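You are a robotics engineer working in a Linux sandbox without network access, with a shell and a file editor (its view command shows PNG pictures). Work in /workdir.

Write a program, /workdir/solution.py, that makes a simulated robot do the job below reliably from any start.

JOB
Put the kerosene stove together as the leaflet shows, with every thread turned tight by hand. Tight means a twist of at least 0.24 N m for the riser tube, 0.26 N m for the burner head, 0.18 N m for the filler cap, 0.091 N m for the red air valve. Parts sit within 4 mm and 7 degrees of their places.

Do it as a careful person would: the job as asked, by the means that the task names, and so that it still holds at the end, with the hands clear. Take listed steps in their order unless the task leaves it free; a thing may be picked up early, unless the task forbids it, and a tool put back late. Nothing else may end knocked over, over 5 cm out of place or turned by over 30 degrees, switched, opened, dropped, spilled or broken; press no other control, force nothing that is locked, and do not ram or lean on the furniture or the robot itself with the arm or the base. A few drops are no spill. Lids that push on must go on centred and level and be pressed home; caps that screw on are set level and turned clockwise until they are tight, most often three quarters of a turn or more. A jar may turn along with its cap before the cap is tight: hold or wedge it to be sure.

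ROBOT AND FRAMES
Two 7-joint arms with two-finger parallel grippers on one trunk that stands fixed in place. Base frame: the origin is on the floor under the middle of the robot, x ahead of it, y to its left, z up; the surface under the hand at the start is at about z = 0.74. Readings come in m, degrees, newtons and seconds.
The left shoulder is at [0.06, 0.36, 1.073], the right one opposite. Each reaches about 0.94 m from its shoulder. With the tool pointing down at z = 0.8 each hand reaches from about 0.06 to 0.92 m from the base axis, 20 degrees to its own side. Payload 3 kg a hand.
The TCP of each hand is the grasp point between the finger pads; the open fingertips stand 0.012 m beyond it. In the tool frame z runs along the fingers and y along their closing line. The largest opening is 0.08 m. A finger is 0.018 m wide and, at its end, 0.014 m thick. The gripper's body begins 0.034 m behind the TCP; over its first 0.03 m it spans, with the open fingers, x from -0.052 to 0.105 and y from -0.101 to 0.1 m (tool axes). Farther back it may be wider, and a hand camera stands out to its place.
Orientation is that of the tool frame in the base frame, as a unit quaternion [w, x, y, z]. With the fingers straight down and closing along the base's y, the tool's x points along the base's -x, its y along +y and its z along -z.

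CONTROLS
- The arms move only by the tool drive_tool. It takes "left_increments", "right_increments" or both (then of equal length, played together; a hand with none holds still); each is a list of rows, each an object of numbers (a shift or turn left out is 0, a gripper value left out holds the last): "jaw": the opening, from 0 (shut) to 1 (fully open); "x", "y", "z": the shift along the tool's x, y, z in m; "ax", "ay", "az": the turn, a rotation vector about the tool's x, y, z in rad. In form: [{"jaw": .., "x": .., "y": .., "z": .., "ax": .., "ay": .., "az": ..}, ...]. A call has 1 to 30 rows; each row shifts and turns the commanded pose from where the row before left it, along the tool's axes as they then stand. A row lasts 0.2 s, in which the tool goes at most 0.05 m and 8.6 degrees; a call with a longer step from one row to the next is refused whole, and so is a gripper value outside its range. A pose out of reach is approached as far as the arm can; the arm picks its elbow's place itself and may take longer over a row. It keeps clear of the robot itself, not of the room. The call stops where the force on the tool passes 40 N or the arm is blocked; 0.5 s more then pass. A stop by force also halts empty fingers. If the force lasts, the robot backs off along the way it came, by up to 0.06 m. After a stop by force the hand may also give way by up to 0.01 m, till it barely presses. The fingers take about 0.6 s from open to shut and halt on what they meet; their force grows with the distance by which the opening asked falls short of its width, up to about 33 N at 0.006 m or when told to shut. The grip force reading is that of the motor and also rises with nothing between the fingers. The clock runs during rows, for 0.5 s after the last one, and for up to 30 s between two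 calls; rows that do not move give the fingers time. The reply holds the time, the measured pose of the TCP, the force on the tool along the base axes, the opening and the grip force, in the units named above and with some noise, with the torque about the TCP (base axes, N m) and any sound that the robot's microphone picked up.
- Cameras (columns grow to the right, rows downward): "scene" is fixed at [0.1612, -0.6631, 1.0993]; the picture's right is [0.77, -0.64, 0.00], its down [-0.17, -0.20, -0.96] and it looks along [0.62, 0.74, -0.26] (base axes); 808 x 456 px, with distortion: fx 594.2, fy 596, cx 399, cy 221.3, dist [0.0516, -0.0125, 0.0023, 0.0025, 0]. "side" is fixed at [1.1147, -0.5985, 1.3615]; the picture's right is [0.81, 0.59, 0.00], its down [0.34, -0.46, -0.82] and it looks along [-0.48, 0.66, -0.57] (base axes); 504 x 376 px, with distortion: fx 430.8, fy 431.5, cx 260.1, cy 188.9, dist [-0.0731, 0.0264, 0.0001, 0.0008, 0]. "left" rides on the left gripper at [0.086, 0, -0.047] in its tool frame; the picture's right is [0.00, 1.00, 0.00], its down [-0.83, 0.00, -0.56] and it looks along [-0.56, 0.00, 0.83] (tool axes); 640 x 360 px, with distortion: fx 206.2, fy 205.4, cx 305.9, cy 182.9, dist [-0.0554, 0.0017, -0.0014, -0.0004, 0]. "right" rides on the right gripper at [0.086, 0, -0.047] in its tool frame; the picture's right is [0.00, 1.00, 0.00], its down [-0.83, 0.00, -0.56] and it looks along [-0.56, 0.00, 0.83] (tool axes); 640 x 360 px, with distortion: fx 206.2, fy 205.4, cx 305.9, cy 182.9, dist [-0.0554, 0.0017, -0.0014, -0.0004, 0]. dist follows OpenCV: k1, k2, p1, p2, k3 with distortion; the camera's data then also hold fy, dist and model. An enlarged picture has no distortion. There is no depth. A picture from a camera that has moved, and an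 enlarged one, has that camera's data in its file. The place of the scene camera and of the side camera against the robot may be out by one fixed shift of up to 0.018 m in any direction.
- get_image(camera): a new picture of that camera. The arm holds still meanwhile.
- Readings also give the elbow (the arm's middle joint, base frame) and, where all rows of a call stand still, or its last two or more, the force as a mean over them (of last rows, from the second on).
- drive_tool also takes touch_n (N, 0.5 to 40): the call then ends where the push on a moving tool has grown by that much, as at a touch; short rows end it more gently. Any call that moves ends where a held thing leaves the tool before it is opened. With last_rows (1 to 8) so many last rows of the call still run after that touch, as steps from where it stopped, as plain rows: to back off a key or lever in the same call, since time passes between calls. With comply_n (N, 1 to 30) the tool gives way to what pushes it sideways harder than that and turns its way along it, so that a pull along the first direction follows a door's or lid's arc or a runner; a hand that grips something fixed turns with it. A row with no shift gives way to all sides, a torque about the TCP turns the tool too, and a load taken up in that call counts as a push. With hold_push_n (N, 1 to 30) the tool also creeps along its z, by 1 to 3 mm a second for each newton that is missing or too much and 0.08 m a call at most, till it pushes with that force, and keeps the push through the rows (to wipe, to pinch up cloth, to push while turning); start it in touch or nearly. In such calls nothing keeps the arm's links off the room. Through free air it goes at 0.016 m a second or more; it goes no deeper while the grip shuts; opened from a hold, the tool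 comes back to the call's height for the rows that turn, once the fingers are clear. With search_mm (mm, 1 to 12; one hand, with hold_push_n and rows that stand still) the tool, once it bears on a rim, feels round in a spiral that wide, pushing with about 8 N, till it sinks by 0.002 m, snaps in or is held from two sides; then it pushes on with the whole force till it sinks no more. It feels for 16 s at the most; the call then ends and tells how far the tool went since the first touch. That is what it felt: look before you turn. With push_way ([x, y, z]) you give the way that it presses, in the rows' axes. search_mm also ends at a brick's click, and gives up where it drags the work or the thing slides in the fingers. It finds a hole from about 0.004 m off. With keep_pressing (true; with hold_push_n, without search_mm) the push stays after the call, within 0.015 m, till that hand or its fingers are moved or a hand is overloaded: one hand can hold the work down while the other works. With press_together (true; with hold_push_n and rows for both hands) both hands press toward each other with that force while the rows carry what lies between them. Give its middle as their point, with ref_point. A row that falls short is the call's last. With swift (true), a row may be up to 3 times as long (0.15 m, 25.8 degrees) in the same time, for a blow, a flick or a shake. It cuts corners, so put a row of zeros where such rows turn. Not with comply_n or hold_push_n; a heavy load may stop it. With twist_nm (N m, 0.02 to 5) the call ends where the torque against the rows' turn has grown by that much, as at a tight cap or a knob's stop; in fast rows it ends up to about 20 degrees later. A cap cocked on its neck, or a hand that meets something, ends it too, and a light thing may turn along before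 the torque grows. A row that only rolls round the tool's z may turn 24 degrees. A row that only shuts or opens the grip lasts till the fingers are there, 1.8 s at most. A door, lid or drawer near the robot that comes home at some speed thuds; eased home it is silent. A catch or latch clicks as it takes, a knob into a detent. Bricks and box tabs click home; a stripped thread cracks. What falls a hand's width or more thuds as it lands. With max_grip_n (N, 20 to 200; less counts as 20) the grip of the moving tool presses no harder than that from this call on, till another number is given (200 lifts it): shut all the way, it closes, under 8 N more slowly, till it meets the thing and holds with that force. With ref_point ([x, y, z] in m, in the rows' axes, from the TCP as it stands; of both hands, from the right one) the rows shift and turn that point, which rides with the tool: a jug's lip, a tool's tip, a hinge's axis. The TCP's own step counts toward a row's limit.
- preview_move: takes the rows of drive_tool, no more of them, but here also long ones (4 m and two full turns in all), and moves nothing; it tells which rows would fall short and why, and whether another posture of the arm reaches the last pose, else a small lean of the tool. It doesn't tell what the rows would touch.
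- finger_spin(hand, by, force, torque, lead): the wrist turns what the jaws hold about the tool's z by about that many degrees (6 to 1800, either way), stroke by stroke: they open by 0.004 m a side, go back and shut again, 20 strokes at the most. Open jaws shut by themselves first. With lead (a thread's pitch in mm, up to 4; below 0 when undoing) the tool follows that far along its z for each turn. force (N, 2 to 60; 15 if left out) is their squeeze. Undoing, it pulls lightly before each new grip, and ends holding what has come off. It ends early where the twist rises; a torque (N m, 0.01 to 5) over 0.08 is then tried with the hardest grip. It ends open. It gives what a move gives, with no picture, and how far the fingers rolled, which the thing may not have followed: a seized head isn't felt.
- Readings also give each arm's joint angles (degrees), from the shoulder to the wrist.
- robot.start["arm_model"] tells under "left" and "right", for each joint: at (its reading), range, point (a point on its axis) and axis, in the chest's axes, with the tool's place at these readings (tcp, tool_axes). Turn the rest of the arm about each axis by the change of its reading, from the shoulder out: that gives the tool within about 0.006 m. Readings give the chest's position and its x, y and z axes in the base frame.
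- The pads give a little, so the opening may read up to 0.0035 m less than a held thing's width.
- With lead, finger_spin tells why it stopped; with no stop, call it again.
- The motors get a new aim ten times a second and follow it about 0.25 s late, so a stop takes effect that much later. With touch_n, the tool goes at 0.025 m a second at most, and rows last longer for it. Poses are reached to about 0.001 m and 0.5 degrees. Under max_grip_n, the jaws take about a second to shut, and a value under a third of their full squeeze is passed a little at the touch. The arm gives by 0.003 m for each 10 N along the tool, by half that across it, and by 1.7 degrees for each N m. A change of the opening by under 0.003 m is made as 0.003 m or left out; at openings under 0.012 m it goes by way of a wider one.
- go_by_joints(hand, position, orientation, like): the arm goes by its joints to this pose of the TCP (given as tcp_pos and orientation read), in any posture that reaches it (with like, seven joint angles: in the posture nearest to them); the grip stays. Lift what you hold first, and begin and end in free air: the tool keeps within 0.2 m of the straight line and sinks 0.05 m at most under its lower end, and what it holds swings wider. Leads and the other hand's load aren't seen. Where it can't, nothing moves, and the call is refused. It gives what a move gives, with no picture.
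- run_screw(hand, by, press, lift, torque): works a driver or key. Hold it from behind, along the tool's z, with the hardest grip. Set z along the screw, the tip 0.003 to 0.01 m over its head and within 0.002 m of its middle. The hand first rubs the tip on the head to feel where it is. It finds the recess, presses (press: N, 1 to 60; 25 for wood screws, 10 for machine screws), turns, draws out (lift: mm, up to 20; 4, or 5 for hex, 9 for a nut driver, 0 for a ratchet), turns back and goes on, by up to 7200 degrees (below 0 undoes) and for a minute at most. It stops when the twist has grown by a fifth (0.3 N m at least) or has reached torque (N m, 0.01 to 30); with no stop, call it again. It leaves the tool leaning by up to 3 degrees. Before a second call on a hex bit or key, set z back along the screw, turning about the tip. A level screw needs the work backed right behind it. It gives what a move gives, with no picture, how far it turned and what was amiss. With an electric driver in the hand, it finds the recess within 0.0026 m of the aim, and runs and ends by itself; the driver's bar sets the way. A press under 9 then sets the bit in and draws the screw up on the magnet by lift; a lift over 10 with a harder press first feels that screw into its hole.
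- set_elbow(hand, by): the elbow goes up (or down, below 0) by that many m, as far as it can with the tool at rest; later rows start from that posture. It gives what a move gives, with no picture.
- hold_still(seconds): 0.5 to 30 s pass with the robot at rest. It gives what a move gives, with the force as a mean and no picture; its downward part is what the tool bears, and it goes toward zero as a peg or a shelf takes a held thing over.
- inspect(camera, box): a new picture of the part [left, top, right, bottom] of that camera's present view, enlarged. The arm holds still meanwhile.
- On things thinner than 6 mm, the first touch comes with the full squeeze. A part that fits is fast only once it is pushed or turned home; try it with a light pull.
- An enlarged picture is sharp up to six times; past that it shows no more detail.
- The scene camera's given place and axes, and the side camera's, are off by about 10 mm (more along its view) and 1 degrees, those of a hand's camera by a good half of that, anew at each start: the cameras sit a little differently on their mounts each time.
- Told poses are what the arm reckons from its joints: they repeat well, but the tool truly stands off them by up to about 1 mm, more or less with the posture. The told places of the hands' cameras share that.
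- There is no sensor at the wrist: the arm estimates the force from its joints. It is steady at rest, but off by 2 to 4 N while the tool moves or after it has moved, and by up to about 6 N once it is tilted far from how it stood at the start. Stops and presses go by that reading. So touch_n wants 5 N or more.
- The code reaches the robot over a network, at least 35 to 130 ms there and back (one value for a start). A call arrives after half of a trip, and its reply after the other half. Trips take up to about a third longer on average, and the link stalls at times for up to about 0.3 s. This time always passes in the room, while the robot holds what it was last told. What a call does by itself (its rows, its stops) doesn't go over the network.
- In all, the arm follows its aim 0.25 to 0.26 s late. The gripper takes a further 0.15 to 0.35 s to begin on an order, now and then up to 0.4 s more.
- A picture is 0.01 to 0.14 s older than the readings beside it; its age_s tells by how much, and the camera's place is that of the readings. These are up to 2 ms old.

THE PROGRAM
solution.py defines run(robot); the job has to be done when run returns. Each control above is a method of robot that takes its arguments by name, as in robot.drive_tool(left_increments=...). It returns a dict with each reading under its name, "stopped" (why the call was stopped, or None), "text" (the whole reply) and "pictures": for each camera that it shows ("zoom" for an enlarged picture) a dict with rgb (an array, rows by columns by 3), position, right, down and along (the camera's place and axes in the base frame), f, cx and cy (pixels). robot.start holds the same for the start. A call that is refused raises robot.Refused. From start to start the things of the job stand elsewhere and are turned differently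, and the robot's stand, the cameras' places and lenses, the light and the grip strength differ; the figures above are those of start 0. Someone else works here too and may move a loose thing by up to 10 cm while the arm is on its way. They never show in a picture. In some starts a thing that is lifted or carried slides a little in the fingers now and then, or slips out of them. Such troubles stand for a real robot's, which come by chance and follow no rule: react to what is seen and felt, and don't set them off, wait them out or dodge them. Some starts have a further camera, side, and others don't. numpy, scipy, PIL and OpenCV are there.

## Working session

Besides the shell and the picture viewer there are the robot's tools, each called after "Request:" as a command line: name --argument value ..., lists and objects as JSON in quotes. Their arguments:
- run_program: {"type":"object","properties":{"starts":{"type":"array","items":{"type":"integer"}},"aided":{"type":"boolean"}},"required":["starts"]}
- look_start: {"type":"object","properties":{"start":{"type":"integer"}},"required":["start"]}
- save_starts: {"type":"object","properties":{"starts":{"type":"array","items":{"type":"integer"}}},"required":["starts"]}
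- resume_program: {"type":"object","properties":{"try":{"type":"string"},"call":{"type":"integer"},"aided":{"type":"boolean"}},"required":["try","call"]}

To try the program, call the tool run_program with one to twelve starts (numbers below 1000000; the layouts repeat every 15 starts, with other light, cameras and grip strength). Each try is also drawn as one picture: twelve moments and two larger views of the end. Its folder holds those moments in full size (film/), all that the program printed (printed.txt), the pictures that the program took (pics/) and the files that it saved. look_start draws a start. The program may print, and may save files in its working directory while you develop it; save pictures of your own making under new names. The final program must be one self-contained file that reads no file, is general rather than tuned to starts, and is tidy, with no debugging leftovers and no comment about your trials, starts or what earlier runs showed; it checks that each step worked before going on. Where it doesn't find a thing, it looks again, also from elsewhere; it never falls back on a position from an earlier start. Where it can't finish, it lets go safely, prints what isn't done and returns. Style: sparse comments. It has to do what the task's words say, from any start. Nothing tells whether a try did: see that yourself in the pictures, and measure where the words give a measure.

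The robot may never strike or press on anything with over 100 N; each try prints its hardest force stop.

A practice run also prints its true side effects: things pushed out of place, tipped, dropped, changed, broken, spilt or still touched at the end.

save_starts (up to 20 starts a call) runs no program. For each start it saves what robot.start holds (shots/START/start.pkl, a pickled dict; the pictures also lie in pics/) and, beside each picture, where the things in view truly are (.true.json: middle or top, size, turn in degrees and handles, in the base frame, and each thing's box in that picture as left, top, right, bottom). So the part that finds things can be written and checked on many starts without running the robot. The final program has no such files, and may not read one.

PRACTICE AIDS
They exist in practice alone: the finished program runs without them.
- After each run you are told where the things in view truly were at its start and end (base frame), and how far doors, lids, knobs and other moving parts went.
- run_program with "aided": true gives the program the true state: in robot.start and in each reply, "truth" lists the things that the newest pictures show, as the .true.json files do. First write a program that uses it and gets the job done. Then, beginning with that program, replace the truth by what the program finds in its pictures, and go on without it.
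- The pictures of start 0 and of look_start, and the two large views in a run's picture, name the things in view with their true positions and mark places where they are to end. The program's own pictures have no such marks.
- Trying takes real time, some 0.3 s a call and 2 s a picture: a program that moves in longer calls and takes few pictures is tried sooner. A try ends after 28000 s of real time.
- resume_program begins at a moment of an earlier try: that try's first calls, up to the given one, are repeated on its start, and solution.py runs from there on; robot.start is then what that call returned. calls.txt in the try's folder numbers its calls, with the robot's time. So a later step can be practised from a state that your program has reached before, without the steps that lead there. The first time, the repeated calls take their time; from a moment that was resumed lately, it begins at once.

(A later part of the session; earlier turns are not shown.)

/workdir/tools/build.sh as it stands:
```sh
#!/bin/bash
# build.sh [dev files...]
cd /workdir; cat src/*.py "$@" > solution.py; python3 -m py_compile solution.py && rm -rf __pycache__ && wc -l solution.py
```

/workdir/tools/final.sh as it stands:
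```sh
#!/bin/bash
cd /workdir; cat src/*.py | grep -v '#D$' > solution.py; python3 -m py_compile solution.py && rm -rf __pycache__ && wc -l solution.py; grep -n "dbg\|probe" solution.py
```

```bash
cd /workdir; cat src/g_world.py src/h_plan.py
```

```text
# ---------------------------------------------------------------- what is on the table

LIKELY, SURE = 1.15, 1.45  # how well a picture has to match a thing


def leaning(T):
    """The poses that a leg may have with its foot in a hole of the block."""
    return [pose(T[:3, 3], rot(w)) for w in grid([7.6 * DEG, 7.6 * DEG, 0], 1.5 * DEG)]


class Thing:
    """`grips`: the stretches of its axis where the pads may hold it, as (from, to, width) in mm and, for a thing
    that is not round, the turn of the grip in degrees and its x and y."""

    def __init__(self, name, model, *grips, topples=True):
        self.name, self.model, self.grips = name, model, grips
        self.rests = sorted(model.rests, key=lambda T: -T[2, 2]) if topples else [EYE]
        self.local = None  # its pose in the room or, where it has one, on its base
        self.base = None
        self.certainty = 0.0
        self.dropped = False  # it may lean or lie on something
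        self.failures = collections.Counter()  # by hand and kind of grasp

    @property
    def T(self):
        if self.base is None:
            return self.local
        return None if self.base.T is None else self.base.T @ self.local

    @T.setter
    def T(self, T):
        self.local = T if self.base is None else inv(self.base.T) @ T

    @property
    def fitted(self):
        return self.base is not None and self.base.model is TANK

    def attach(self, base):
        T, self.base = self.T, base
        self.T = T

    def doubts(self, arm, grasps):
        return np.array([0.6 * self.failures[arm.side, g.kind] for g in grasps])

    def rolled(self, poses):
        """The valve rolls on its hub until a wing dips to the table. Its pose is kept as if the wings were level."""
        rolls = (0, -8, 8, -16, 16, -23, 23) if self.model is VALVE else (0,)
        return [T @ spin(a * DEG) for T in poses for a in rolls]

    def at_rest(self, T):
        """The pose with the roll taken out that a lying thing may have about its axis."""
        if abs(T[2, 2]) > 0.5:
            return T
        return T @ spin(wrap(heading(T[2, :2]) - np.pi / 2, np.pi))

    @property
    def middle(self):
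        return apply(self.T, self.model.centre)

    @property
    def upright(self):
        return self.T[2, 2] > np.cos(12 * DEG)


class World:
    def __init__(self):
        self.tank = Thing('tank', TANK, *((78.8, 88.8, 28, a, 0, 0) for a in range(0, 180, 15)), topples=False)
        self.strainer = Thing('strainer', STRAINER, (14, 23, 21))
        self.filler_cap = Thing('filler cap', FILLER_CAP, (0, 22.5, 32.7))
        self.valve = Thing('air valve', VALVE, (0, 9, 11.6, 0, 0, 0), (8.8, 13, 27.7, 90, 0, 0))
        self.valve.rests = self.valve.rests[:3:2]  # it doesn't stay on the edge of a wing
        self.plunger = Thing('plunger', PLUNGER, (52.2, 61.8, 18.9), (32, 40.1, 24))
        self.riser = Thing('riser tube', RISER, (0.7, 26.2, 25.8))
        self.cup = Thing('spirit cup', SPIRIT_CUP, (0, 12, 50.2))
        self.burner = Thing('burner head', BURNER, (33, 42.5, 47.1), (30, 33, 58.2), (44, 48.5, 31))
        self.inner_cap = Thing('inner flame cap', INNER_CAP, (0, 13.6, 21))
        self.outer_cap = Thing('outer flame cap', OUTER_CAP, (0, 25.4, 39.4))
        self.guard = Thing('wind guard', WIND_GUARD, (0, 33.3, 57.4))
        self.guard.rests = self.guard.rests[:2]  # it looks the same upside down
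        self.legs = [Thing(f'leg {k + 1}', LEG, (70, 146, 9.2)) for k in range(3)]
        self.ring = Thing('pan ring', PAN_RING, *((0, 9.6, 41.6, a, 0, 57.3) for a in (0, 120, 240)),
                          *((0, 9.6, 18.8, a, 0, 69.1) for a in range(30, 390, 60)))
        self.block = Thing('block', BLOCK, *((6, 26.5, 60, 0, x, 0) for x in (35, 60, 85, 110)), topples=False)
        self.leaflet = Thing('leaflet', LEAFLET, topples=False)
        self.things = [self.leaflet, self.block, self.tank, self.strainer, self.filler_cap, self.valve, self.plunger, self.riser,
                       self.cup, self.burner, self.inner_cap, self.outer_cap, self.guard, *self.legs, self.ring]
        for leg, slot in zip(self.legs, SLOTS):
            leg.base, leg.local, leg.rests = self.block, slot, leg.rests[1:]  # it doesn't stand by itself
        self.top = np.zeros((0, 2))  # outline of the table's top, as far as it has been seen
        self.leaflet_views, self.leaflet_votes = [], 0.0
        self.haunts = {}  # for the tank or the block, while it is lost: a lid over all places where it may be

    def known(self, *skip):
        return [t for t in self.things if t.T is not None and t not in skip]

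    def missing(self):
        return [t for t in self.things if t.local is None]

    def doubtful(self):
        return [t for t in self.things[1:] if t.local is None or not t.base and t.certainty < SURE]

    def solids(self, *skip):
        return [(t.model, t.T) for t in self.known(*skip)]

    def cloud(self, *skip):
        lids = [lid for thing, lid in self.haunts.items() if thing.T is None]
        return np.concatenate([np.zeros((0, 3)), *lids] + [apply(T, model.cloud) for model, T in self.solids(*skip)])

    def stove(self, *skip):
        """The tank and the parts on it as one model."""
        parts = [t for t in self.things if t.fitted and t not in skip]
        return Model(*TANK.solids, *(s.moved(t.local) for t in parts for s in t.model.solids), folds=1) if parts else TANK

    def group(self, *things):
        """The things with all that stands on them."""
        return [t for t in self.things if t in things or t.base in things]

    def inset(self, points):
        """How far the points are inside the table's edges."""
        planes = ConvexHull(self.top).equations
        return -(np.asarray(points)[..., :2] @ planes[:, :2].T + planes[:, 2]).max(-1)

    def forget(self, thing):
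        if thing in (self.tank, self.block) and thing.T is not None:
            lid, top = grid([0.25, 0.25, 0], 0.01), max(apply(t.T, t.model.corners)[:, 2].max() for t in self.group(thing))
            self.haunts[thing] = lid[norm(lid) < thing.model.radius + 0.1] + [*thing.middle[:2], top]
        thing.base = thing.local = None

    def table_in(self, view):
        """Masks of a whole picture: the bare table, and all within its outline."""
        table = view.likeness('table') > 0.25
        _, labels, stats, _ = cv2.connectedComponentsWithStats(cv2.erode(np.uint8(table), np.ones((3, 3), np.uint8)))
        sure = np.isin(labels, 1 + np.flatnonzero(stats[1:, cv2.CC_STAT_AREA] > 2500))
        if not sure.any():
            return table, sure
        rim = cv2.convexHull(np.int32(np.argwhere(sure)[:, ::-1]))[:, 0]
        seen = view.on_level(rim, TABLE)[:, :2]
        self.top = np.r_[self.top, seen[norm(seen - view.eye[:2]) < 0.7]]
        return table, cv2.fillConvexPoly(np.zeros(table.shape, np.uint8), rim, 1) > 0

    def find_leaflet(self, view):
        """Adds the picture to the evidence for where the leaflet leans: paper on the board, table at its foot."""
        table, area = self.table_in(view)
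        free = ~grown(covered(view, view.blinds), 3)
        paper = (view.likeness('paper') * area - 1.5 * table) * free
        board = np.array([(s * 0.19, y, s * 0.265) for s in (0.02, 0.06, 0.12, 0.2, 0.3, 0.45) for y in np.linspace(-0.2, 0.2, 11)])
        foot = board[:11] * EY - 0.008 * EX
        places, yaws = grid([0.12, 0.4, 0], 0.01) + [1.0, 0, TABLE], np.arange(-33, 34, 3) * DEG
        self.leaflet_views.append(view)
        self.leaflet_votes += np.array([lookup(view, paper, apply(spin(a), board) + places[:, None]).sum(1)
                                        + 2 * lookup(view, table * free, apply(spin(a), foot) + places[:, None]).sum(1) for a in yaws])
        a, p = np.unravel_index(self.leaflet_votes.argmax(), self.leaflet_votes.shape)
        if self.leaflet_votes[a, p] > 28:
            slack = [0.01, 0.01, 1e-4, 1e-4, 1e-4, 0.04]
            self.leaflet.T = refine(self.leaflet_views, LEAFLET, pose(places[p]) @ spin(yaws[a]), slack, widths=(4, 3, 2, 1.3))[0]
        dbg('leaflet', self.leaflet_votes[a, p], places[p], yaws[a] / DEG, self.leaflet.T is not None and (self.leaflet.T[:3, 3] / MM, heading(self.leaflet.T[:3, 0]) / DEG))  #D

    def explore(self, view, thing, guesses, reach):
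        """The pose in which the thing, resting on the table or on others, best fits the picture; and how well."""
        model, others, tree = thing.model, self.solids(thing), cKDTree(self.cloud(thing))

        def afloat(T):
            points = apply(T, model.cloud[::len(model.cloud) // 150 + 1])
            height = points[:, 2].min() - TABLE
            return min(height, tree.query(points)[0].min() - 4 * MM) if height > 0 else -height

        T, edges = explore(view, model, guesses, reach, others, afloat)
        share, colours = colour_fit(view, model, T, others)
        twin = any(t.model is model and norm(t.middle - apply(T, model.centre)) < 0.02 for t in self.known(thing))
        dbg('explore', thing.name, round(edges, 2), np.round([share, colours], 2), round(afloat(T) / MM), twin, apply(T, model.centre) / MM, T[:3, 2], TRUTH(thing), view=(view, [(model, T)], others))  #D
        return T, edges * (share > 0.45 and colours > 0.4 and afloat(T) < 0.012 and not twin)

    def blobs(self, view):
        """Patches of a whole picture that are neither table nor a known thing, largest first."""
        table, area = self.table_in(view)
        strange = area & ~table & ~grown(covered(view, self.solids() + view.blinds, 2), 4)
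        count, labels = cv2.connectedComponents(cv2.morphologyEx(np.uint8(strange), cv2.MORPH_OPEN, np.ones((3, 3), np.uint8)))
        out = []
        for k in range(1, count):
            points = view.on_level(np.argwhere(labels == k)[:, ::-1], TABLE + 0.01)
            middle = np.median(points, 0)
            size = len(points) * view.pixel_size(middle) ** 2
            if size > 70 * MM ** 2 and norm(middle - view.eye) < 0.62:
                out.append((size, points))
        return [points for _, points in sorted(out, key=lambda b: -b[0])]

    def recognise(self, view, blob, things):
        """Which of the things the blob is: a list of (certainty, thing, pose), best first."""
        others = self.solids()
        known = covered(view, others + view.blinds, 4) > 0
        near = np.zeros(known.shape, np.uint8)
        for pixel in np.round(view.project(blob[::len(blob) // 3000 + 1])).astype(int):
            cv2.circle(near, tuple(map(int, pixel)), int(5 * MM / view.pixel_size(blob.mean(0))) + 2, 1, -1)
        odd = (1 - view.likeness('table')) * near * ~known
        gains = {p: view.likeness(p) * odd for p in PAINTS}
        total = max(odd.sum(), 1.0)
        models = {thing: self.stove() if thing is self.tank else thing.model for thing in things}
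        rough = [(*self.match_colours(view, blob, model, rest, gains, known), thing, model) for thing, model in models.items()
                 if max(gains[s.paint].sum() for s in model.solids) > 0.15 * total for rest in thing.rests]
        rough.sort(key=lambda r: -r[0])
        out = []
        for gain, guesses, thing, model in rough[:6]:
            if gain > max(0.45 * rough[0][0], 0):
                reach, tilt = max(4 * MM, 0.07 * model.radius), (0.05 if thing is self.tank else 0.015)
                slack = [reach, reach, 1.5 * MM, tilt, tilt, 0.15]
                T, edges = locate([view], model, thing.rolled(guesses), [reach, reach, 0], slack, others)
                if thing is self.tank:
                    T, edges = best_third(view, model, T, slack, others)
                share, colours = colour_fit(view, model, T, others)
                points, _, area = sample(view, model, T)
                explains = min(lookup(view, odd, points).sum() * area / total, 1.0)
                if edges > 0.25 and colours > 0.4 and share > 0.45:
                    out.append((edges + 0.5 * colours + 0.7 * explains + 0.06 * (T[2, 2] > 0.9), thing, thing.at_rest(T)))
        return sorted(out, key=lambda r: -r[0])

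    @staticmethod
    def match_colours(view, blob, model, rest, gains, known):
        """Slides the model over the blob at all turns. Returns the best gain and the poses that come near it."""
        period = 2 * np.pi if abs(rest[2, 2]) < 0.99 else 2 * np.pi / model.folds if model.folds else 0
        rest = shifted(rest, -apply(rest, model.centre) * [1, 1, 0])
        spread = view.on_level(view.project(blob), TABLE + apply(rest, model.centre)[2])
        low, high = np.percentile(spread, [1, 99], axis=0)
        step = max(model.radius / 3.5, norm(high - low) / 25)
        found = []
        for yaw in np.arange(0, period, 12 * DEG) if period else [0.0]:
            T = pose([*(low + high)[:2] / 2, TABLE]) @ spin(yaw) @ rest
            points, paints, area = sample(view, model, T, 120)
            best, gain = np.zeros(3), 0.0
            for shifts in grid([*((high - low)[:2] / 2 + step), 0], step), grid([step, step, 0], step / 3.01):
                moved = points + (best + shifts)[:, None]
                scores = sum(lookup(view, gains[p], moved[:, paints == p]).sum(1) for p in set(paints))
                scores = area * (scores - 0.35 * (~lookup(view, known, moved, True)).sum(1))
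                best, gain = best + shifts[scores.argmax()], scores.max()
            found.append((gain, shifted(T, best)))
        best = max(gain for gain, _ in found)
        finer = np.arange(-5, 6, 2) * DEG if model.radius > 0.06 and period else [0.0]
        return best, [turned(T, EZ * a, apply(T, model.centre)) for gain, T in found if gain >= best - 0.2 * abs(best) for a in finer]

    def learn(self, view, blob):
        """Names the blob if it can. A better match takes a name over from a worse one."""
        loose = [t for t in self.things[1:] if not t.base and (t.T is None or t not in (self.tank, self.block, *self.legs))]
        for certainty, thing, T in self.recognise(view, blob, loose)[:1]:
            if certainty > (LIKELY if thing.T is None else thing.certainty):
                thing.T, thing.certainty = T, certainty
                return thing
        return None


# ---------------------------------------------------------------- choosing grasps and ways

TURNS = np.arange(24) * 15 * DEG
PAD_MIDDLE, PAD_HALF = 3.2 * MM, 7.8 * MM
STAND_OFF = 0.07
BERTHS = np.array([1, 2.5, 4.5, 9, 16, 26]) * MM
HAND = ((slice(0, 6), 4 * MM, 0), (slice(6, 11), 10 * MM, 2), (slice(11, 13), 14 * MM, 3))  # boxes, spacing of points, berth
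MARGINS = np.concatenate([[BERTHS[berth]] * (boxes.stop - boxes.start) for boxes, _, berth in HAND])

Grasp = collections.namedtuple('Grasp', 'cost G width pitch kind')
Transfer = collections.namedtuple('Transfer', 'cost arm grasp source goal pick place', defaults=[None] * 6)
NO_TRANSFER = Transfer(np.inf)


def ajar(width):
    return min(width + 12 * MM, FULL_OPENING)


def backing(T):
    """The way in which the open hand comes to a pose and leaves it."""
    return unit(EZ - T[..., :3, 2])


def over_table(tools, opening):
    """How far the hand is above the table, beyond its margins."""
    boxes, up = hand_boxes(opening), tools[..., 2, :3]
    lowest = up @ boxes.mean(2).T - np.abs(up) @ np.ptp(boxes, axis=2).T / 2
    return tools[..., 2, 3] - TABLE + (lowest - MARGINS).min(-1)


@functools.lru_cache(32)
def hand_points(opening):
    return [np.concatenate([block('grey', *box).cloud(step) for box in hand_boxes(opening)[boxes] / MM]) for boxes, step, _ in HAND]


class Relief:
    """Height maps of the table with what is on it, widened by each of the berths."""
    CELL, CORNER, SHAPE = 2 * MM, (0.3, -0.9), (500, 900)

    def __init__(self, cloud):
        heights = np.full(self.SHAPE, TABLE, np.float32)
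        np.maximum.at(heights.reshape(-1), self.cells(*cloud.T[:2]), cloud[:, 2].astype(np.float32))
        heights = cv2.morphologyEx(heights, cv2.MORPH_CLOSE, np.ones((7, 7), np.uint8))
        self.maps = [cv2.dilate(heights, disc(round(b / self.CELL))).ravel() + np.float32(b) for b in BERTHS]

    def cells(self, x, y):
        i, j = (np.clip(((v - c) / self.CELL).astype(np.int32), 0, n - 1) for v, c, n in zip((x, y), self.CORNER, self.SHAPE))
        return i * self.SHAPE[1] + j

    def gaps(self, poses, points, berths):
        """For each berth and pose, the least height of the points over the map."""
        x, y, z = np.float32(poses[:, :3]).transpose(1, 0, 2) @ np.float32(np.c_[points, np.ones(len(points))].T)
        cells = self.cells(x, y)
        return np.array([(z - self.maps[b][cells]).min(1) for b in berths])

    def hand_gap(self, tools, opening, berth=0):
        return np.min([self.gaps(tools, points, [max(least, berth)])[0]
                       for points, (*_, least) in zip(hand_points(round(opening, 3)), HAND)], 0)

    def crowding(self, tools, opening):
        """A cost for how near the hand is to things; infinite where it touches."""
        cost = np.zeros(len(tools))
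        for points, (*_, least) in zip(hand_points(round(opening, 3)), HAND):
            gaps = self.gaps(tools, points, range(least, least + 3))
            cost += np.where(gaps[0] < 0, np.inf, [0.3, 0.12] @ np.clip(-gaps[1:] / (3 * MM), 0, 1))
        return cost

    def forearm_gap(self, points, berth=4):
        return (points[..., 2] - self.maps[berth][self.cells(points[..., 0], points[..., 1])]).min(-1)


@functools.lru_cache(None)
def grasps(model, grips):
    """Ways to hold a thing, best first. G is the tool's pose in the thing's frame."""
    out = []
    for rank, (low, high, width, *place) in enumerate(grips):
        frame = spin(place[0] * DEG) @ pose([place[1] * MM, place[2] * MM, 0]) if place else EYE
        cloud = apply(inv(frame), model.cloud)
        boxes = hand_boxes(width * MM + 1.6 * MM) + np.r_[[0.5 * MM] * 6, MARGINS[6:]][:, None, None] * [-1, 1]
        line = np.linspace(low, high, int(high - low) * 2) * MM
        most = {TANK: 10, BLOCK: 30, PAN_RING: 40}.get(model, 180)
        for pitch, e, h in itertools.product(np.arange(-most, most + 1, 10) * DEG, np.array([0, 3, -3, 5, -5, 7, -7, 8.6, -8.6]) * MM,
                                             np.arange(high + 8, max(low - 4, high - 32), -1.5) * MM):
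            if e and not 25 * DEG < abs(pitch) < 155 * DEG:
                continue
            G = pose([e, 0, h], aimed(0, pitch))
            reach = np.abs((line[:, None] * EZ - G[:3, 3]) @ G[:3, :3]).max(1)
            length = (reach < PAD_HALF).sum() * 0.5
            G = G @ lift(-PAD_MIDDLE)
            if length < min(4, 0.7 * (high - low)):
                continue
            x, y, z = apply(inv(G), cloud).T
            if not any(((x > x0) & (x < x1) & (y > y0) & (y < y1) & (z > z0) & (z < z1)).any() for (x0, x1), (y0, y1), (z0, z1) in boxes):
                by_wings = model is VALVE and rank  # only upright fingers get down to the wings of the lying valve
                lean = 2.5 * abs(abs(pitch) - 85 * DEG) + 4 * (pitch > 0) if by_wings else abs(pitch)
                _, aside, ahead = apply(inv(G @ MOUNT), -0.04 * EZ)
                unseen = abs(aside) > 0.88 * ahead or model is LEG and pitch < -50 * DEG  # the seat, by the hand's camera
                cost = (4 / length + 0.5 * (reach.min() / PAD_HALF) ** 2 + lean + 25 * abs(e) + 0.3 * rank * (not place)
                        + 3 * abs(h - high * MM) + 3 * unseen + 0.5 * norm(frame[:2, 3]) / (width * MM))
                out += [Grasp(cost, frame @ spin(a) @ G, width * MM, pitch, (rank, a, pitch)) for a in (0, np.pi)[:1 + bool(place)]]
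    return sorted(out, key=lambda g: g.cost)


class Site:
    """Poses of a thing, to be taken from or put at. `way`: the direction in which it leaves them;
    `lean`: how far the hand may lean there."""

    def __init__(self, poses, relief, way=EZ, costs=0.0, lean=63 * DEG):
        self.poses, self.relief, self.way, self.lean = np.array(poses), relief, way, lean
        self.costs = costs + np.zeros(len(poses))
        self.rated = {}

    def off_table(self, some):
        """For each grasp and pose, whether the hand points down and clears the table."""
        tools, widths = self.poses @ np.array([g.G for g in some])[:, None], np.array([g.width for g in some])
        out = tools[..., 2, 2] < -np.cos(self.lean)
        for width in set(widths):
            out[widths == width] &= over_table(tools[widths == width], ajar(width)) > 0.7 * MM
        return out

    def rate(self, arm, some):
        """For each grasp and pose, the cost of the arm's holding the thing there, and its posture."""
        new = [g for g in some if (arm, id(g)) not in self.rated]
        if new:
            tools = self.poses @ np.array([g.G for g in new])[:, None]
            costs = np.where(self.off_table(new) & arm.chain.may_reach(tools), self.costs, np.inf)
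            for g, T, cost in zip(new, tools, costs):
                k = np.flatnonzero(np.isfinite(cost))
                cost[k] += self.relief.crowding(T[k], ajar(g.width))
                for ways in (backing(T), np.tile(self.way, (len(T), 1)))[:1 + (self.way[2] < 0.99)]:
                    for back in (0.025, STAND_OFF):
                        k = np.flatnonzero(np.isfinite(cost))
                        cost[k[self.relief.hand_gap(shifted(T[k], back * ways[k]), ajar(g.width)) < 0]] = np.inf
            q, free = np.zeros((*costs.shape, 7)), np.isfinite(costs)
            if free.any():
                q[free], ok = arm.chain.solve(tools[free])
                q_off, off = arm.chain.follow(shifted(tools[free], 0.04 * self.way), q[free], 8)
                forearm = np.concatenate([arm.chain.forearm(q[free]), arm.chain.forearm(q_off)], 1)
                ok &= off & (self.relief.forearm_gap(forearm) > 0)
                close = self.relief.forearm_gap(forearm, 5) < 0
                costs[free] += np.where(ok, 0.5 * arm.chain.strain(q[free]) + 0.6 * close, np.inf)
            self.rated.update({(arm, id(g)): rating for g, rating in zip(new, zip(costs, q))})
        return [np.array(column) for column in zip(*(self.rated[arm, id(g)] for g in some))]


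def spun(thing, T):
    """The poses in which a thing looks just as it does in T."""
    if thing.model.folds:
        return [T]
    return [T @ spin(heading(T[2, :2]) * (abs(T[2, 2]) < 0.95) + a) for a in TURNS]


def shortlist(thing, *sites):
    """Of each kind of grasp that clears the table at the sites, the best one and the shallowest one."""
    kinds, some = collections.defaultdict(list), grasps(thing.model, thing.grips)
    for site in sites:
        some = list(itertools.compress(some, site.off_table(some).any(1))) if some else []
    for g in some:
        kinds[g.kind].append(g)
    depth = lambda g: g.G[:3, 3] @ g.G[:3, 2] + 4 * MM * g.cost
    return list({id(g): g for kind in kinds.values() for g in (kind[0], min(kind, key=depth))}.values())


def transfers(arms, thing, source, goal=None):
    """For each of the source's poses, the cheapest way to take the thing from there to the goal; NO_TRANSFER if none."""
    best, listed = [NO_TRANSFER] * len(source.poses), shortlist(thing, source, goal or source)
    for arm in arms if listed else ():
        some = list(itertools.compress(listed, np.isfinite(source.rate(arm, listed)[0]).any(1)))
        if some:
            (picks, q_pick), (places, q_place) = source.rate(arm, some), (goal or source).rate(arm, some)
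            costs = picks + ([g.cost for g in some] + places.min(1) + thing.doubts(arm, some))[:, None]
            for i, k in enumerate(costs.argmin(0)):
                j = places[k].argmin()
                if costs[k, i] < best[i].cost:
                    best[i] = Transfer(costs[k, i], arm, some[k], source.poses[i], (goal or source).poses[j], q_pick[k, i], q_place[k, j])
    return best


def cheapest(options):
    """The option of the least cost, or None."""
    return min((o for o in options if o and np.isfinite(o.cost)), key=lambda o: o.cost, default=None)


def room_for(transfer):
    """Points that the hand and the forearm pass in taking a thing."""
    T = transfer.source @ transfer.grasp.G
    points = np.concatenate([apply(T, np.concatenate(hand_points(ajar(transfer.grasp.width)))),
                             transfer.arm.chain.forearm(transfer.pick[None])[0]])
    return underside(np.concatenate([points + backing(T) * back for back in (0, 0.025, STAND_OFF)]))


def underside(points):
    points = points[points[:, 2].argsort()]
    return points[np.unique(np.round(points[:, :2] / (7 * MM)), axis=0, return_index=True)[1]]


def resting(thing, rest, spot, tilt=0.0):
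    """Poses in which the thing stands at the spot, or from which it drops into that rest; in pairs that look alike."""
    poses = [rot(EX * tilt) @ rest[:3, :3] @ rot(EZ * (a + (not thing.model.folds) * np.pi / 2)) for a in (0, np.pi)]
    poses = [pose(-R @ thing.model.centre * [1, 1, 0] - EZ * (thing.model.cloud @ R[2]).min(), R) for R in poses]
    return [pose(spot) @ spin(a) @ T for a in TURNS for T in poses]


def way_gaps(arm, a, b, relief, load, berth):
    """The least gap at each point of the way from posture a to b. `load`: points of what the hand holds."""
    count = int(np.abs((b - a) * [1, 1, 1, 1, 0.5, 0.5, 0.25]).max() / (0.6 * DEG)) + 2
    q = np.linspace(a, b, count)
    tools = arm.chain.forward(q)[0]
    return np.min([relief.hand_gap(tools, arm.opening, berth), relief.gaps(tools, load, [berth])[0],
                   relief.forearm_gap(arm.chain.forearm(q))], 0)


def raised(arm, q, level, relief, load):
    """A posture about over q at that level, with a free way between them; q itself if there is none."""
    T = arm.chain.forward(q[None])[0][0]
    inward = unit((arm.chain.shoulder - T[:3, 3]) * [1, 1, 0])
    asides = [inward * d for d in (0, 0.02, 0.05, 0.09)] + [bearing(a) * 0.04 for a in TURNS[::3]]
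    goals = np.array([shifted(T, EZ * (level - T[2, 3]) + aside) for aside in asides])
    found, ok = arm.chain.follow(goals, np.tile(q, (len(goals), 1)))
    for top in found[ok]:
        gaps = way_gaps(arm, q, top, relief, load, 0)
        if gaps.min() > min(gaps[0] - 2 * MM, 0):
            return top
    return q


def route(arm, q, relief, load):
    """Postures that lead to q: up, across and down, no higher than need be."""
    level = arm.chain.forward(np.array([arm.q, q]))[0][:, 2, 3].max()
    for berth, rise in itertools.product((4, 2), (0, 0.025, 0.05, 0.08, 0.12, 0.17, 0.23, 0.3)):
        a, b = (raised(arm, end, level + rise, relief, load) for end in (arm.q, q))
        if way_gaps(arm, a, b, relief, load, berth).min() > 0:
            return [a, b, q]
    raise Mishap('there is no free way for the arm')
```

```bash
cd /workdir; cat src/b_models.py src/f_arm.py; cat dev/chaos.py dev/probe.py dev/rec.py
```

```text
# ---------------------------------------------------------------- the stove and the hand (mm)

TABLE = 0.74
SOCKETS = [pose(bearing(a * DEG) * 88.2 * MM) @ lift(75.6 * MM) for a in (30, 150, 270)]
NECK = pose(bearing(210 * DEG) * 54.2 * MM) @ lift(100.7 * MM)
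PUMP = spin(330 * DEG) @ pose([83.4 * MM, 0, 111.1 * MM], rot(EY * 40 * DEG))
BOSS = lift(88.8 * MM)


def mouth(outer, inner, depth):
    return [(outer, -0.6), (outer - 0.6, 0), (inner, 0), (inner, -depth), (0, -depth)]


def capped(radius, height, bevel):
    return [(radius, height - bevel), (radius - bevel, height)]


TANK = Model(
    Lathe('brass', [(0, 14), (75, 14), (77.7, 14.7), (79.3, 16.4), (79.9, 19), (79.9, 58.2), (79.2, 60.9), (77.4, 63.2),
                    (74.9, 64.9), (68, 69), (60, 72.8), (45, 76.6), (30, 79.6), (13, 81.3), (0, 81.5)]),
    Lathe('brass', [(0, -10), (14, -10), (14, 0), (4.55, 0), *capped(4.55, 10.9, 0.9), (0, 10.9)], BOSS),
    Lathe('brass', [(0, -35), (11.45, -35), *mouth(11.45, 7.66, 22)], NECK),
    Lathe('brass', [(0, -60), (10.4, -60), *mouth(10.4, 7.25, 38)], PUMP),
    *(Lathe('brass', [(0, -75.6), (9.6, -75.6), (9.6, -71.6), (8.45, -66.6), *mouth(8.45, 4.72, 28)], T) for T in SOCKETS),
    folds=1)
STRAINER = Model(
    Lathe('black', [(0, 0), (7.05, 0), (7.05, 14), (0, 14)]),
    Lathe('grey', [(0, 14), (10.5, 14), (10.5, 23), (7.5, 23), (7.5, 22.9), (0, 22.9)]))
FILLER_CAP = Model(
    Lathe('brass', [(12, 0), (16.35, 0), *capped(16.35, 24, 1.5), (2.35, 24), *capped(2.35, 32, 0.7), (0, 32), (0, 20), (12, 20)]))
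VALVE = Model(
    Lathe('red', [(2.8, 0), (5.8, 0), (5.8, 9), (2.8, 9)]),
    *(Convex('red', [(x, y, z) for y in (-1.75, 1.75) for x, z in ((4, 0.4), (13.8, 8.8), (13.9, 13), (9.1, 15.7), (4, 6.6))],
             spin(a)) for a in (0, np.pi)),
    folds=2)
PLUNGER = Model(
    Lathe('brown', [(0, 0), (5.3, 0), (6.85, 1.5), (6.85, 32), (0, 32)]),
    Lathe('brass', [(0, 32), (12, 32), (12, 40.1), (2.45, 40.1), (2.45, 50), (0, 50)]),
    Lathe('black', [(0, 50), (6.5, 50), (9.45, 52.2), (9.45, 61.8), (7, 65.1), (0, 65.1)]))
RISER = Model(
    Lathe('brass', [(5.1, 0), (12.2, 0), (12.9, 0.7), (12.9, 14.4), (12.3, 14.8), (12.9, 15.2), (12.9, 26.2), (3.9, 26.2),
                    *capped(3.9, 41.2, 1), (0, 41.2), (0, 14), (5.1, 14)]))
SPIRIT_CUP = Model(Lathe('copper', [(4.6, 0), (25.1, 0), (25.1, 12), (22.5, 12), (22.5, 2.9), (4.6, 2.9)]))
BURNER = Model(
    Lathe('brown', [(4.5, 0), (9.3, 0), (9.3, 30), (29.1, 30), (29.1, 33), (23.55, 33), *capped(23.55, 44, 1.5), (15.5, 44),
                    *capped(15.5, 50, 1.5), (0, 50), (0, 14), (4.5, 14)]),
    Lathe('brass', [(0, 50), (6.1, 50), *capped(6.1, 60, 1.2), (0, 60)]))
INNER_CAP = Model(Lathe('steel', [(6.8, 0), (10.5, 0), *capped(10.5, 15.1, 1.5), (0, 15.1), (0, 12), (6.8, 12)]))
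OUTER_CAP = Model(Lathe('black', [(16.3, 0), (19.7, 0), *capped(19.7, 27, 1.55), (0, 27), (0, 24), (16.3, 24)]))
WIND_GUARD = Model(Lathe('blue', [(25.2, 0), (28.7, 0), *capped(28.7, 33.9, 0.6), (25.2, 33.9)]))
LEG = Model(
    Lathe('steel', [(0, 0), (4.6, 0), (4.6, 146), (7.5, 149.8), (7.5, 153), (2.96, 153), (2.96, 158), (0.9, 162), (0, 162)]))
PAN_RING = Model(
    Lathe('black', [(60.1, 0), (78.1, 0), (78.1, 9.6), (60.1, 9.6)]),
    *(Lathe('black', [(4.3, 0), (12.9, 0), (12.9, 9.5), (4.3, 9.5)], pose(T[:3, 3] * [1, 1, 0])) for T in SOCKETS),
    *(block('black', (36.5, 76), (-2.9, 2.9), (2.3, 14.6), spin(a * DEG)) for a in (90, 210, 330)),
    folds=3)
SLOTS = [pose([x * MM, 0, 7 * MM]) for x in (-100, -55, -10)]
BLOCK = Model(
    block('wood', (-125, 125), (-30, 30), (0, 26.5)),
    *(Lathe('black', [(0, 26.4), (r, 26.4), (r, 26.6), (0, 26.6)], pose(EX * x * MM)) for x, r in ((35, 7.5), (92, 10.3))),
    folds=1)
LEAFLET = Model(
    Convex('paper', [(x, y, z) for y in (-210, 210) for x, z in ((0, 1.5), (2, 0), (191, 265), (193, 263.5))]),
    Convex('paper', [(x, y, z) for y in (-145, 145) for x, z in ((8, 0), (185, 0), (185, 2), (8, 2))]),
    folds=1)


def fingers(opening):
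    """Both fingers in the tool's frame."""
    sections = ([(8.76, -6.57, 0, 9.41), (8.76, 8.42, 0, 9.41), (7.63, 9.55, 0, 9.41)],
                [(8.79, -6.57, 9.41, 14.44), (8.79, 8.42, 9.41, 14.18), (7.66, 9.55, 9.41, 14.18)],
                [(8.87, -6.57, 7.71, 15.4), (10.69, -27, 19.48, 27.21)])
    return Model(*(Convex('black', [(s * x, y, z) for x, z, *ys in section for y in ys for s in (-1, 1)],
                          pose([0.92 * MM, 0, 0.2 * MM]) @ spin(a) @ pose(EY * opening / 2))
                   for section in sections for a in (0, np.pi)), folds=1)


# boxes round the hand, as x, y and z spans in the tool's frame
PALM = [((-23, 23), (-102, 102), (-60, -34)), ((-32, 32), (-104, 104), (-122, -60)), ((-53, -30), (-22, 22), (-83, -46))]
CAMERA_AND_WRIST = [((72, 107), (-14, 14), (-84, -48)), ((20, 80), (-7, 7), (-104, -64)),
                    ((-27, 27), (-98, 98), (-158, -114)), ((-42, 42), (-42, 42), (-290, -114))]


def hand_boxes(opening):
    half = opening / 2 / MM
    finger = [((-9, 9), (half, half + 15), (-6, 12.5)), ((-10, 10), (half + 6, half + 21), (-17, -6)),
              ((-11, 11), (half + 12, half + 28), (-34, -17))]
    return np.array([*finger, *((x, (-y[1], -y[0]), z) for x, y, z in finger), *PALM, *CAMERA_AND_WRIST]) * MM


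@functools.lru_cache(8)
def hand_in_view(opening):
    """What of the hand hides things from its own camera."""
    return Model(*fingers(opening).solids, *(block('grey', *b) for b in [*hand_boxes(opening)[[2, 5]] / MM, PALM[0]]))


# ---------------------------------------------------------------- driving one arm

FULL_OPENING = 0.08


class Mishap(Exception):
    """A step did not go as planned and has to be thought out again."""


class Slip(Mishap):
    """The held thing has got away from the fingers."""


class Bump(Mishap):
    """The hand has met something where nothing should be."""


def rows_to(start, goal, length, turn=7 * DEG, about=np.zeros(3)):
    """Rows from start to goal. The point `about` (tool frame) goes straight."""
    w = rotvec(start[:3, :3].T @ goal[:3, :3])
    count = int(max((norm(apply(goal - start, about)) + norm(np.cross(w, about))) / length, norm(w) / turn)) + 1
    path = between(start, goal, count, about)
    return [dict(zip(('x', 'y', 'z', 'ax', 'ay', 'az'), map(float, [*(inv(p) @ q)[:3, 3], *w / count])))
            for p, q in zip(path, path[1:])]


def pause(count):
    return [{'x': 0.0}] * count


class Arm:
    def __init__(self, robot, readings, side):
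        self.robot, self.readings, self.side = robot, readings, side
        chest = pose(readings['chest position'], np.array(readings['chest axes']).T)
        self.chain = Chain(readings['arm_model'][side], chest)
        self.lens = readings['pictures'][side]
        self.mount, self.still = MOUNT, False
        self.table_tone = np.array([4.6, -0.29, -0.03])
        self.offset = np.zeros(3)  # from the told place of the tool to the one that its pictures give

    def call(self, control, **arguments):
        try:
            reply = getattr(self.robot, control)(**arguments)
        except self.robot.Refused as refusal:
            raise Mishap(f'{control} was refused: {refusal}') from None
        self.readings.update(reply)
        self.still = control in ('get_image', 'inspect')
        return reply

    def read(self, name):
        return np.array(self.readings[f'{self.side}_{name}'], float)

    @property
    def T(self):
        return pose(self.read('tcp_pos') + self.offset, Rotation.from_quat(np.roll(self.read('orientation'), -1)).as_matrix())

    @property
    def q(self):
        return self.read('joint angles') * DEG

    @property
    def opening(self):
        return float(self.read('opening'))

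    def drive(self, rows, **options):
        """Plays the rows; returns why they were stopped, if they were."""
        for k in range(0, len(rows), 30):
            stopped = self.call('drive_tool', **{f'{self.side}_increments': rows[k:k + 30]}, **options)['stopped']
            if stopped:
                return stopped
        return None

    def move(self, goal, length=0.03, turn=7 * DEG, about=np.zeros(3), wait=0, **options):
        return self.drive(rows_to(self.T, goal, length, turn, about) + pause(wait), **options)

    def rest(self):
        if not self.still:
            self.drive(pause(3))

    def settle(self, goal, tolerance=0.3 * MM, about=np.zeros(3)):
        """Corrects the pose until the point `about` is where it should be."""
        for _ in range(4):
            if norm(apply(self.T, about) - apply(goal, about)) < tolerance and norm(rotvec(self.T[:3, :3].T @ goal[:3, :3])) < DEG:
                break
            self.move(goal, 0.01, about=about, wait=2)

    def go(self, goal, q):
        quaternion = np.roll(Rotation.from_matrix(goal[:3, :3]).as_quat(), 1)
        try:
            return self.call('go_by_joints', hand=self.side, position=(goal[:3, 3] - self.offset).tolist(),
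                             orientation=quaternion.tolist(), like=(q / DEG).tolist())['stopped']
        except Mishap as refusal:
            dbg('REFUSED', refusal)  #D
            way = self.chain.forward(np.linspace(self.q, q, 5))[0]
            return self.drive([row for a, b in zip(way, way[1:]) for row in rows_to(a, b, 0.03)])

    def jaw(self, opening, **options):
        self.drive([{'jaw': float(np.clip(opening / FULL_OPENING, 0, 1))}], **options)

    def camera(self):
        whole = View(self.lens, self.mount)
        whole.T = self.T @ self.mount
        return whole

    def sees(self, point):
        whole = self.camera()
        return norm(point - whole.eye) < 0.48 and whole.inside(whole.project(point), 35)

    def picture(self, points=None, margin=0.0):
        """The whole view, or the part of it round the points."""
        if points is None:
            return self.view(self.call('get_image', camera=self.side)['pictures'][self.side])
        whole = self.camera()
        pixels = np.clip(whole.project(points), 0, whole.size)
        span = np.ptp(pixels, axis=0) + 2 * margin / whole.pixel_size(np.mean(points, 0))
        size = whole.size * np.clip((span / whole.size).max(), 1 / 6, 1)
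        corner = np.clip((pixels.min(0) + pixels.max(0) - size) / 2, 0, whole.size - size)
        box = [*map(float, corner), *map(float, corner + size)]
        return self.view(self.call('inspect', camera=self.side, box=box)['pictures']['zoom'])

    def view(self, picture):
        view = View(picture, self.mount)
        self.offset = view.tool[:3, 3] - self.read('tcp_pos')
        view.blinds = [(hand_in_view(round(self.opening, 4)), view.tool)]
        if 'dist' in picture and np.any(picture['dist']):
            teal = (view.tones[..., 1] < -0.16) & (np.abs(view.tones[..., 2] + 0.03) < 0.15)
            if teal.mean() > 0.08:
                self.table_tone = np.median(view.tones[teal], 0)
        view.table_tone = self.table_tone
        return view

    def calibrate(self):
        """Finds how the camera sits on the hand, from pictures of the fingers."""
        self.mount = MOUNT
        for opening, reach, sides in ((0.04, 12 * MM, [0]), (FULL_OPENING, 2 * MM, [-1, 1])):
            self.jaw(opening)
            self.drive(pause(2))
            model = fingers(opening)
            views = [self.picture(apply(self.T, model.cloud[model.cloud[:, 1] * s >= 0]), reach + 2 * MM) for s in sides]
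            for view in views:
                view.T, view.blinds = self.mount, []
            F, quality = locate(views, model, [EYE], np.array([1, 1, 2]) * reach, [reach] * 3 + [1.2 * DEG] * 3,
                                axes=MOUNT[:3, :3], tries=5)
            self.mount = inv(F) @ self.mount
        dbg('calibrated', self.side, round(quality, 2), (self.mount - MOUNT)[:3, 3] / MM, rotvec(self.mount[:3, :3] @ MOUNT[:3, :3].T) / DEG)  #D
        if quality < 0.3:
            self.move(turned(shifted(self.T, EZ * 0.03), EZ * 25 * DEG, self.T[:3, 3]))
            raise Mishap(f'the {self.side} fingers are not to be made out')

# dev: drops parts on the way to their seats
CH=dict(rng=None,done=set(),p=0.4)
_hover=Job.hover
def _chaos(self,step,goal,near):
    if CH['rng'] is None: CH['rng']=np.random.default_rng(int(abs(self.world.tank.T[0,3])*1e7))
    rng,part=CH['rng'],step.part
    if part not in CH['done']:
        CH['done'].add(part)
        if rng.random()<(0.7 if part.name in('pan ring','riser tube') else 0.25 if 'leg' in part.name else CH['p']):
            arm=self.arm; q=arm.chain.follow((goal@lift(step.depth+0.03)@inv(self.grip))[None],near[None])[0][0]
            stops=[arm.q]+route(arm,q,Relief(self.world.cloud(part)),apply(self.grip,part.model.cloud))
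            Q=np.concatenate([np.linspace(a,b,30) for a,b in zip(stops,stops[1:])]); P=arm.chain.forward(Q)[0]
            s=np.r_[0,np.cumsum(norm(np.diff(P[:,:3,3],axis=0)))]; k=np.searchsorted(s,s[-1]*rng.uniform(0.35,1))
            for j in [*range(29,k,30),k]:
                if j==k or np.abs(Q[j]-arm.q).max()>0.01:
                    n=int(np.abs(Q[j]-arm.q).max()/(40*DEG))+1
                    for p in np.linspace(arm.q,Q[j],n+1)[1:]: self.check(arm.go(arm.chain.forward(p[None])[0][0],p))
            dbg('CHAOS',part.name,apply(arm.T@self.grip,part.model.centre)/MM,'tank',self.world.tank.T[:2,3]/MM)
            arm.jaw(min(arm.opening+0.015,0.08)); arm.drive(pause(3)); arm.jaw(0); self.check(None)
    return _hover(self,step,goal,near)
Job.hover=_chaos
def _work(self):
    for arm in self.arms.values(): self.persist(arm.calibrate,tries=3)
    self.persist(self.survey,self.world.things,4,tries=2); self.persist(self.prepare)
    for step in self.steps.values():
        self.persist(self.return_block,tries=1)
        if not self.persist(self.carry_out,step,tries=3):
            dbg('GAVE UP',step.part.name,TRUTH(step.part))
            if step.part.name in('riser tube','burner head'): break
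            if step.part.name=='filler cap': self.world.forget(self.world.valve); self.unseen.add(self.world.valve)
    self.persist(self.return_block,tries=3); self.persist(self.park,tries=3)
Job.work=_work


def _probe(self, *a):
    pass
Job.probe = _probe
_drive=Arm.call
def _stops(self,control,**k):
    r=_drive(self,control,**k); s=r.get('stopped')
    extra=[l for l in r['text'].split('\n') if re.search('sound|crack|thud|click|heard',l,re.I)]
    if extra or s and not re.search('torque grew|force on the tool changed',s): dbg('STOP',control,s,*extra)
    return r
Arm.call=_stops
def save(job,tag):
    w=job.world; os.makedirs('ck',exist_ok=True)
    st=dict(tag=tag,things=[(t.local,t.base and t.base.name,t.certainty) for t in w.things],top=w.top,tight=[t.name for t in job.finished],home=job.block_home,arm=job.arm.side,out=[a.side for a in job.out],
            arms={s:(a.mount,a.table_tone,a.offset,a.lens) for s,a in job.arms.items()},readings={k:v for k,v in job.arm.readings.items() if k not in('pictures','truth')},calls=CALLS[0])
    pickle.dump(st,open(f'ck/{CALLS[0]}.pkl','wb')); dbg('CHECKPOINT',tag)
_p = Job.persist
def _persist(s,task,*a,tries=0):
    if not s.held: save(s,task.__name__+' '+(a[0].part.name if a and isinstance(a[0],Step) else ''))
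    return _p(s,task,*a,tries=min(tries or 9,TRIES))
TRIES=5
Job.persist=_persist
_t=Job.tighten
def _tighten(s,step): save(s,'tighten '+step.part.name); return _t(s,step)
Job.tighten=_tighten
def load(robot,path):
    st=pickle.load(open(path,'rb')); CALLS[0]=st['calls']
    real=robot.start
    class Proxy:
        start=dict(st['readings'],pictures={s:v[3] for s,v in st['arms'].items()})
        def __getattr__(self,k): return getattr(robot,k)
    job=Job(Proxy()); w=job.world; by={t.name:t for t in w.things}
    for t,(local,base,c) in zip(w.things,st['things']): t.local,t.base,t.certainty=local,by.get(base),c
    w.top=st['top']; w.leaflet_views=[None]*4; job.finished={by[n] for n in st['tight']}; job.block_home=st['home']
    job.arm=job.arms[st['arm']]; job.out={job.arms[s] for s in st['out']}
    for s,(m,tone,off,_) in st['arms'].items(): a=job.arms[s]; a.mount,a.table_tone,a.offset=m,tone,off
    return job
def resume(robot,path,last=None):
    job=load(robot,path)
    for step in job.steps.values():
        if step.part not in job.finished and not job.persist(job.carry_out,step) or step.part.name==last: break
    else:
        if job.block_home is not None: job.persist(job.return_block)
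        job.persist(job.park)
    print([s.part.name for s in job.steps.values() if s.part not in job.finished])


# dev: log and overlays
import pickle, time, os, re
np.set_printoptions(precision=2,suppress=True,linewidth=200,legacy='1.25')
CALLS=[0]; CLOCK=[0]; T0=time.time(); NV=[0]
_call=Arm.call
def _count(self,control,**k):
    r=_call(self,control,**k); CALLS[0]+=1; CLOCK[0]=r.get('clock',CLOCK[0]); return r
Arm.call=_count
def dbg(*a,view=None):
    tag=''
    if view:
        v,things,others=view; NV[0]+=1; tag=f'[v{NV[0]}]'; os.makedirs('v',exist_ok=True)
        im=(255*(v.rgb[:,:,::-1]/255.)**0.75).astype('uint8')
        for m,T in things:
            for u,w in outline(v,m,T,others,7)[1]: cv2.circle(im,(int(round(u*4)),int(round(w*4))),4,(255,0,255),-1,cv2.LINE_AA,2)
        cv2.imwrite(f'v/{NV[0]}.jpg',im)
        with open(f'v/{NV[0]}.pkl','wb') as f: pickle.dump(dict(rgb=v.rgb,T=v.T,tool=v.tool,f=v.f,c=v.c,dist=v.dist,tone=v.table_tone,things=[T for m,T in things],others=[(MODELNAME(m),T) for m,T in others],name=MODELNAME(things[0][0]),opening=OPEN[0]),f)
    with open('log.txt','a') as f: print(re.sub(r' +',' ',' '.join(map(str,(f'#{CALLS[0]} {CLOCK[0]:.0f}s/{time.time()-T0:.0f}',*a,tag)))).replace('[ ','[').replace('array',''),file=f)
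MODELNAME=lambda m: next((k for k,v in globals().items() if v is m),None)
OPEN=[0]
_view=Arm.view
def _rec(self,p): OPEN[0]=self.opening; return _view(self,p)
Arm.view=_rec
TRUE={}; TN={'tank':'stove tank','strainer':'fuel strainer','plunger':'pump plunger','spirit cup':'copper spirit cup','air valve':'red air valve'}
_call2=Arm.call
def _truth(self,control,**k):
    r=_call2(self,control,**k); seen={}
    for t in r.get('truth') or []: seen.setdefault(t['name'],[]).append((*np.round(np.array(t['centre'])*1000).astype(int).tolist(),t['tilt']))
    TRUE.update(seen); return r
Arm.call=_truth
TRUTH=lambda t: TRUE.get('stove leg' if t.name.startswith('leg') else TN.get(t.name,t.name))
```

```bash
cd /workdir; sed -n 20,118p src/i_cell.py
```

```text
        readings = dict(robot.start)
        self.arms = {side: Arm(robot, readings, side) for side in ('left', 'right')}
        self.out = set(self.arms.values())
        self.arm = self.arms['left']
        self.unseen = set()  # things that were looked for from everywhere in vain
        self.held = None  # the thing in the working hand
        self.grasp, self.grip, self.width = None, EYE, 0.0  # the planned grasp, the thing's pose in the tool, the opening

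    def use(self, arm):
        for other in self.out - {arm}:
            self.arm = other
            self.park()
        self.arm = arm
        self.out.add(arm)

    def park(self):
        goal = pose([0.36, 0.55 * np.sign(self.arm.chain.shoulder[1]), 1.08], aimed(0))
        self.travel(self.arm.chain.solve([goal])[0][0])
        self.out.discard(self.arm)

    def travel(self, q):
        arm = self.arm
        load = apply(self.grip, self.held.model.cloud) if self.held else np.zeros((1, 3))
        for stop in route(arm, q, Relief(self.world.cloud(self.held)), load):
            end = arm.chain.forward(stop[None])[0][0]
            if end[2, 3] < arm.T[2, 3] - 0.015:
                self.sink(end)
            start = arm.q
            count = int(np.ceil(np.abs((stop - start) * [1, 1, 1, 1, 1, 1, 0.25]).max() / (40 * DEG) - 0.005))
            postures = np.linspace(start, stop, count + 1)[1:]
            for posture, T in zip(postures, arm.chain.forward(postures)[0]):
                self.check(arm.go(T, posture))

    def sink(self, goal):
        """Goes down slowly enough to stop at a touch."""
        stopped = self.arm.move(goal, 0.01, touch_n=12)
        if stopped and 'force' in stopped:
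            self.arm.move(shifted(self.arm.T, EZ * 0.04), 0.01)
            self.check(stopped)
        self.check(None)

    def reach(self, goal, near):
        """Travels to the pose or, at the end of the arm's reach, nearly there; in a posture like `near`."""
        inward = unit((self.arm.chain.shoulder - goal[:3, 3]) * [1, 1, 0])
        q, ok = self.arm.chain.follow(np.array([shifted(goal, inward * d * MM) for d in (0, 4, 8, 15)]), np.tile(near, (4, 1)))
        if not ok.any():
            raise Mishap('a pose is out of reach')
        self.travel(q[ok.argmax()])

    def loosened(self):
        return self.held and self.arm.opening < self.width - min(4 * MM, self.width / 2)

    def check(self, stopped):
        thing = self.held
        if self.loosened():
            self.arm.drive(pause(4))
            self.width = self.arm.opening
            dbg('slipped', thing.name, self.width / MM)  #D
            if self.width > 1.2 * MM:
                raise Slip(f'the {thing.name} has turned in the fingers')
            self.held, thing.dropped = None, True
            self.world.forget(thing)
            raise Slip(f'the {thing.name} slipped out of the fingers')
        if stopped:
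            raise Bump(f'the arm was stopped: {stopped}')

    def move(self, goal, length=0.03, **options):
        self.check(self.arm.move(goal, length, **options))

    def picture(self, points=None, margin=0.0):
        self.arm.rest()
        view = self.arm.picture(points, margin)
        self.check(None)
        if self.held:
            self.held.T = view.tool @ self.grip
        return view

    def portrait(self, thing, margin=6 * MM):
        return self.picture(apply(thing.T, thing.model.corners), margin)

    def glance(self):
        """Takes a whole picture, forgets what is no longer where it was and names what is new."""
        world, view = self.world, self.picture()
        if world.leaflet.T is None or len(world.leaflet_views) < 4:
            world.find_leaflet(view)
        table = 1 - grown(view.likeness('table') < 0.3, 1)
        for thing in world.known(self.held, world.leaflet, *world.legs):
            if not thing.base and norm(thing.middle - view.eye) < 0.42:
                points = sample(view, thing.model, thing.T, 100)[0]
                seen = view.inside(view.project(points)) & ~hidden(points, view.eye, world.solids(thing) + view.blinds)
                bare = 0.75 if thing.model.radius < 0.05 else 0.25
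                if seen.sum() > max(0.5 * len(seen), 10) and lookup(view, table, points[seen]).mean() > bare:
                    dbg('gone', thing.name, view=(view, [(thing.model, thing.T)], []))  #D
                    world.forget(thing)
        self.find_legs()
        tried = []
        while world.doubtful() and len(tried) < 25:
            blob = next((b for b in world.blobs(view) if all(norm(b.mean(0) - p) > 6 * MM for p in tried)), None)
            if blob is None:
```

```bash
cd /workdir; tools/final.sh; cp -r src bak/src_031; ls runs | tail -20
```

```text
2316 solution.py
029_start66
029_start69
029_start70
029_start71
029_start72
029_start73
029_start74
030_start74
031_start75
031_start76
031_start77
031_start78
031_start79
031_start80
031_start81
031_start82
031_start83
031_start84
031_start85
031_start86
```

```bash
cd /workdir; tools/build.sh dev/rec.py dev/probe.py
```

```text
2427 solution.py
```

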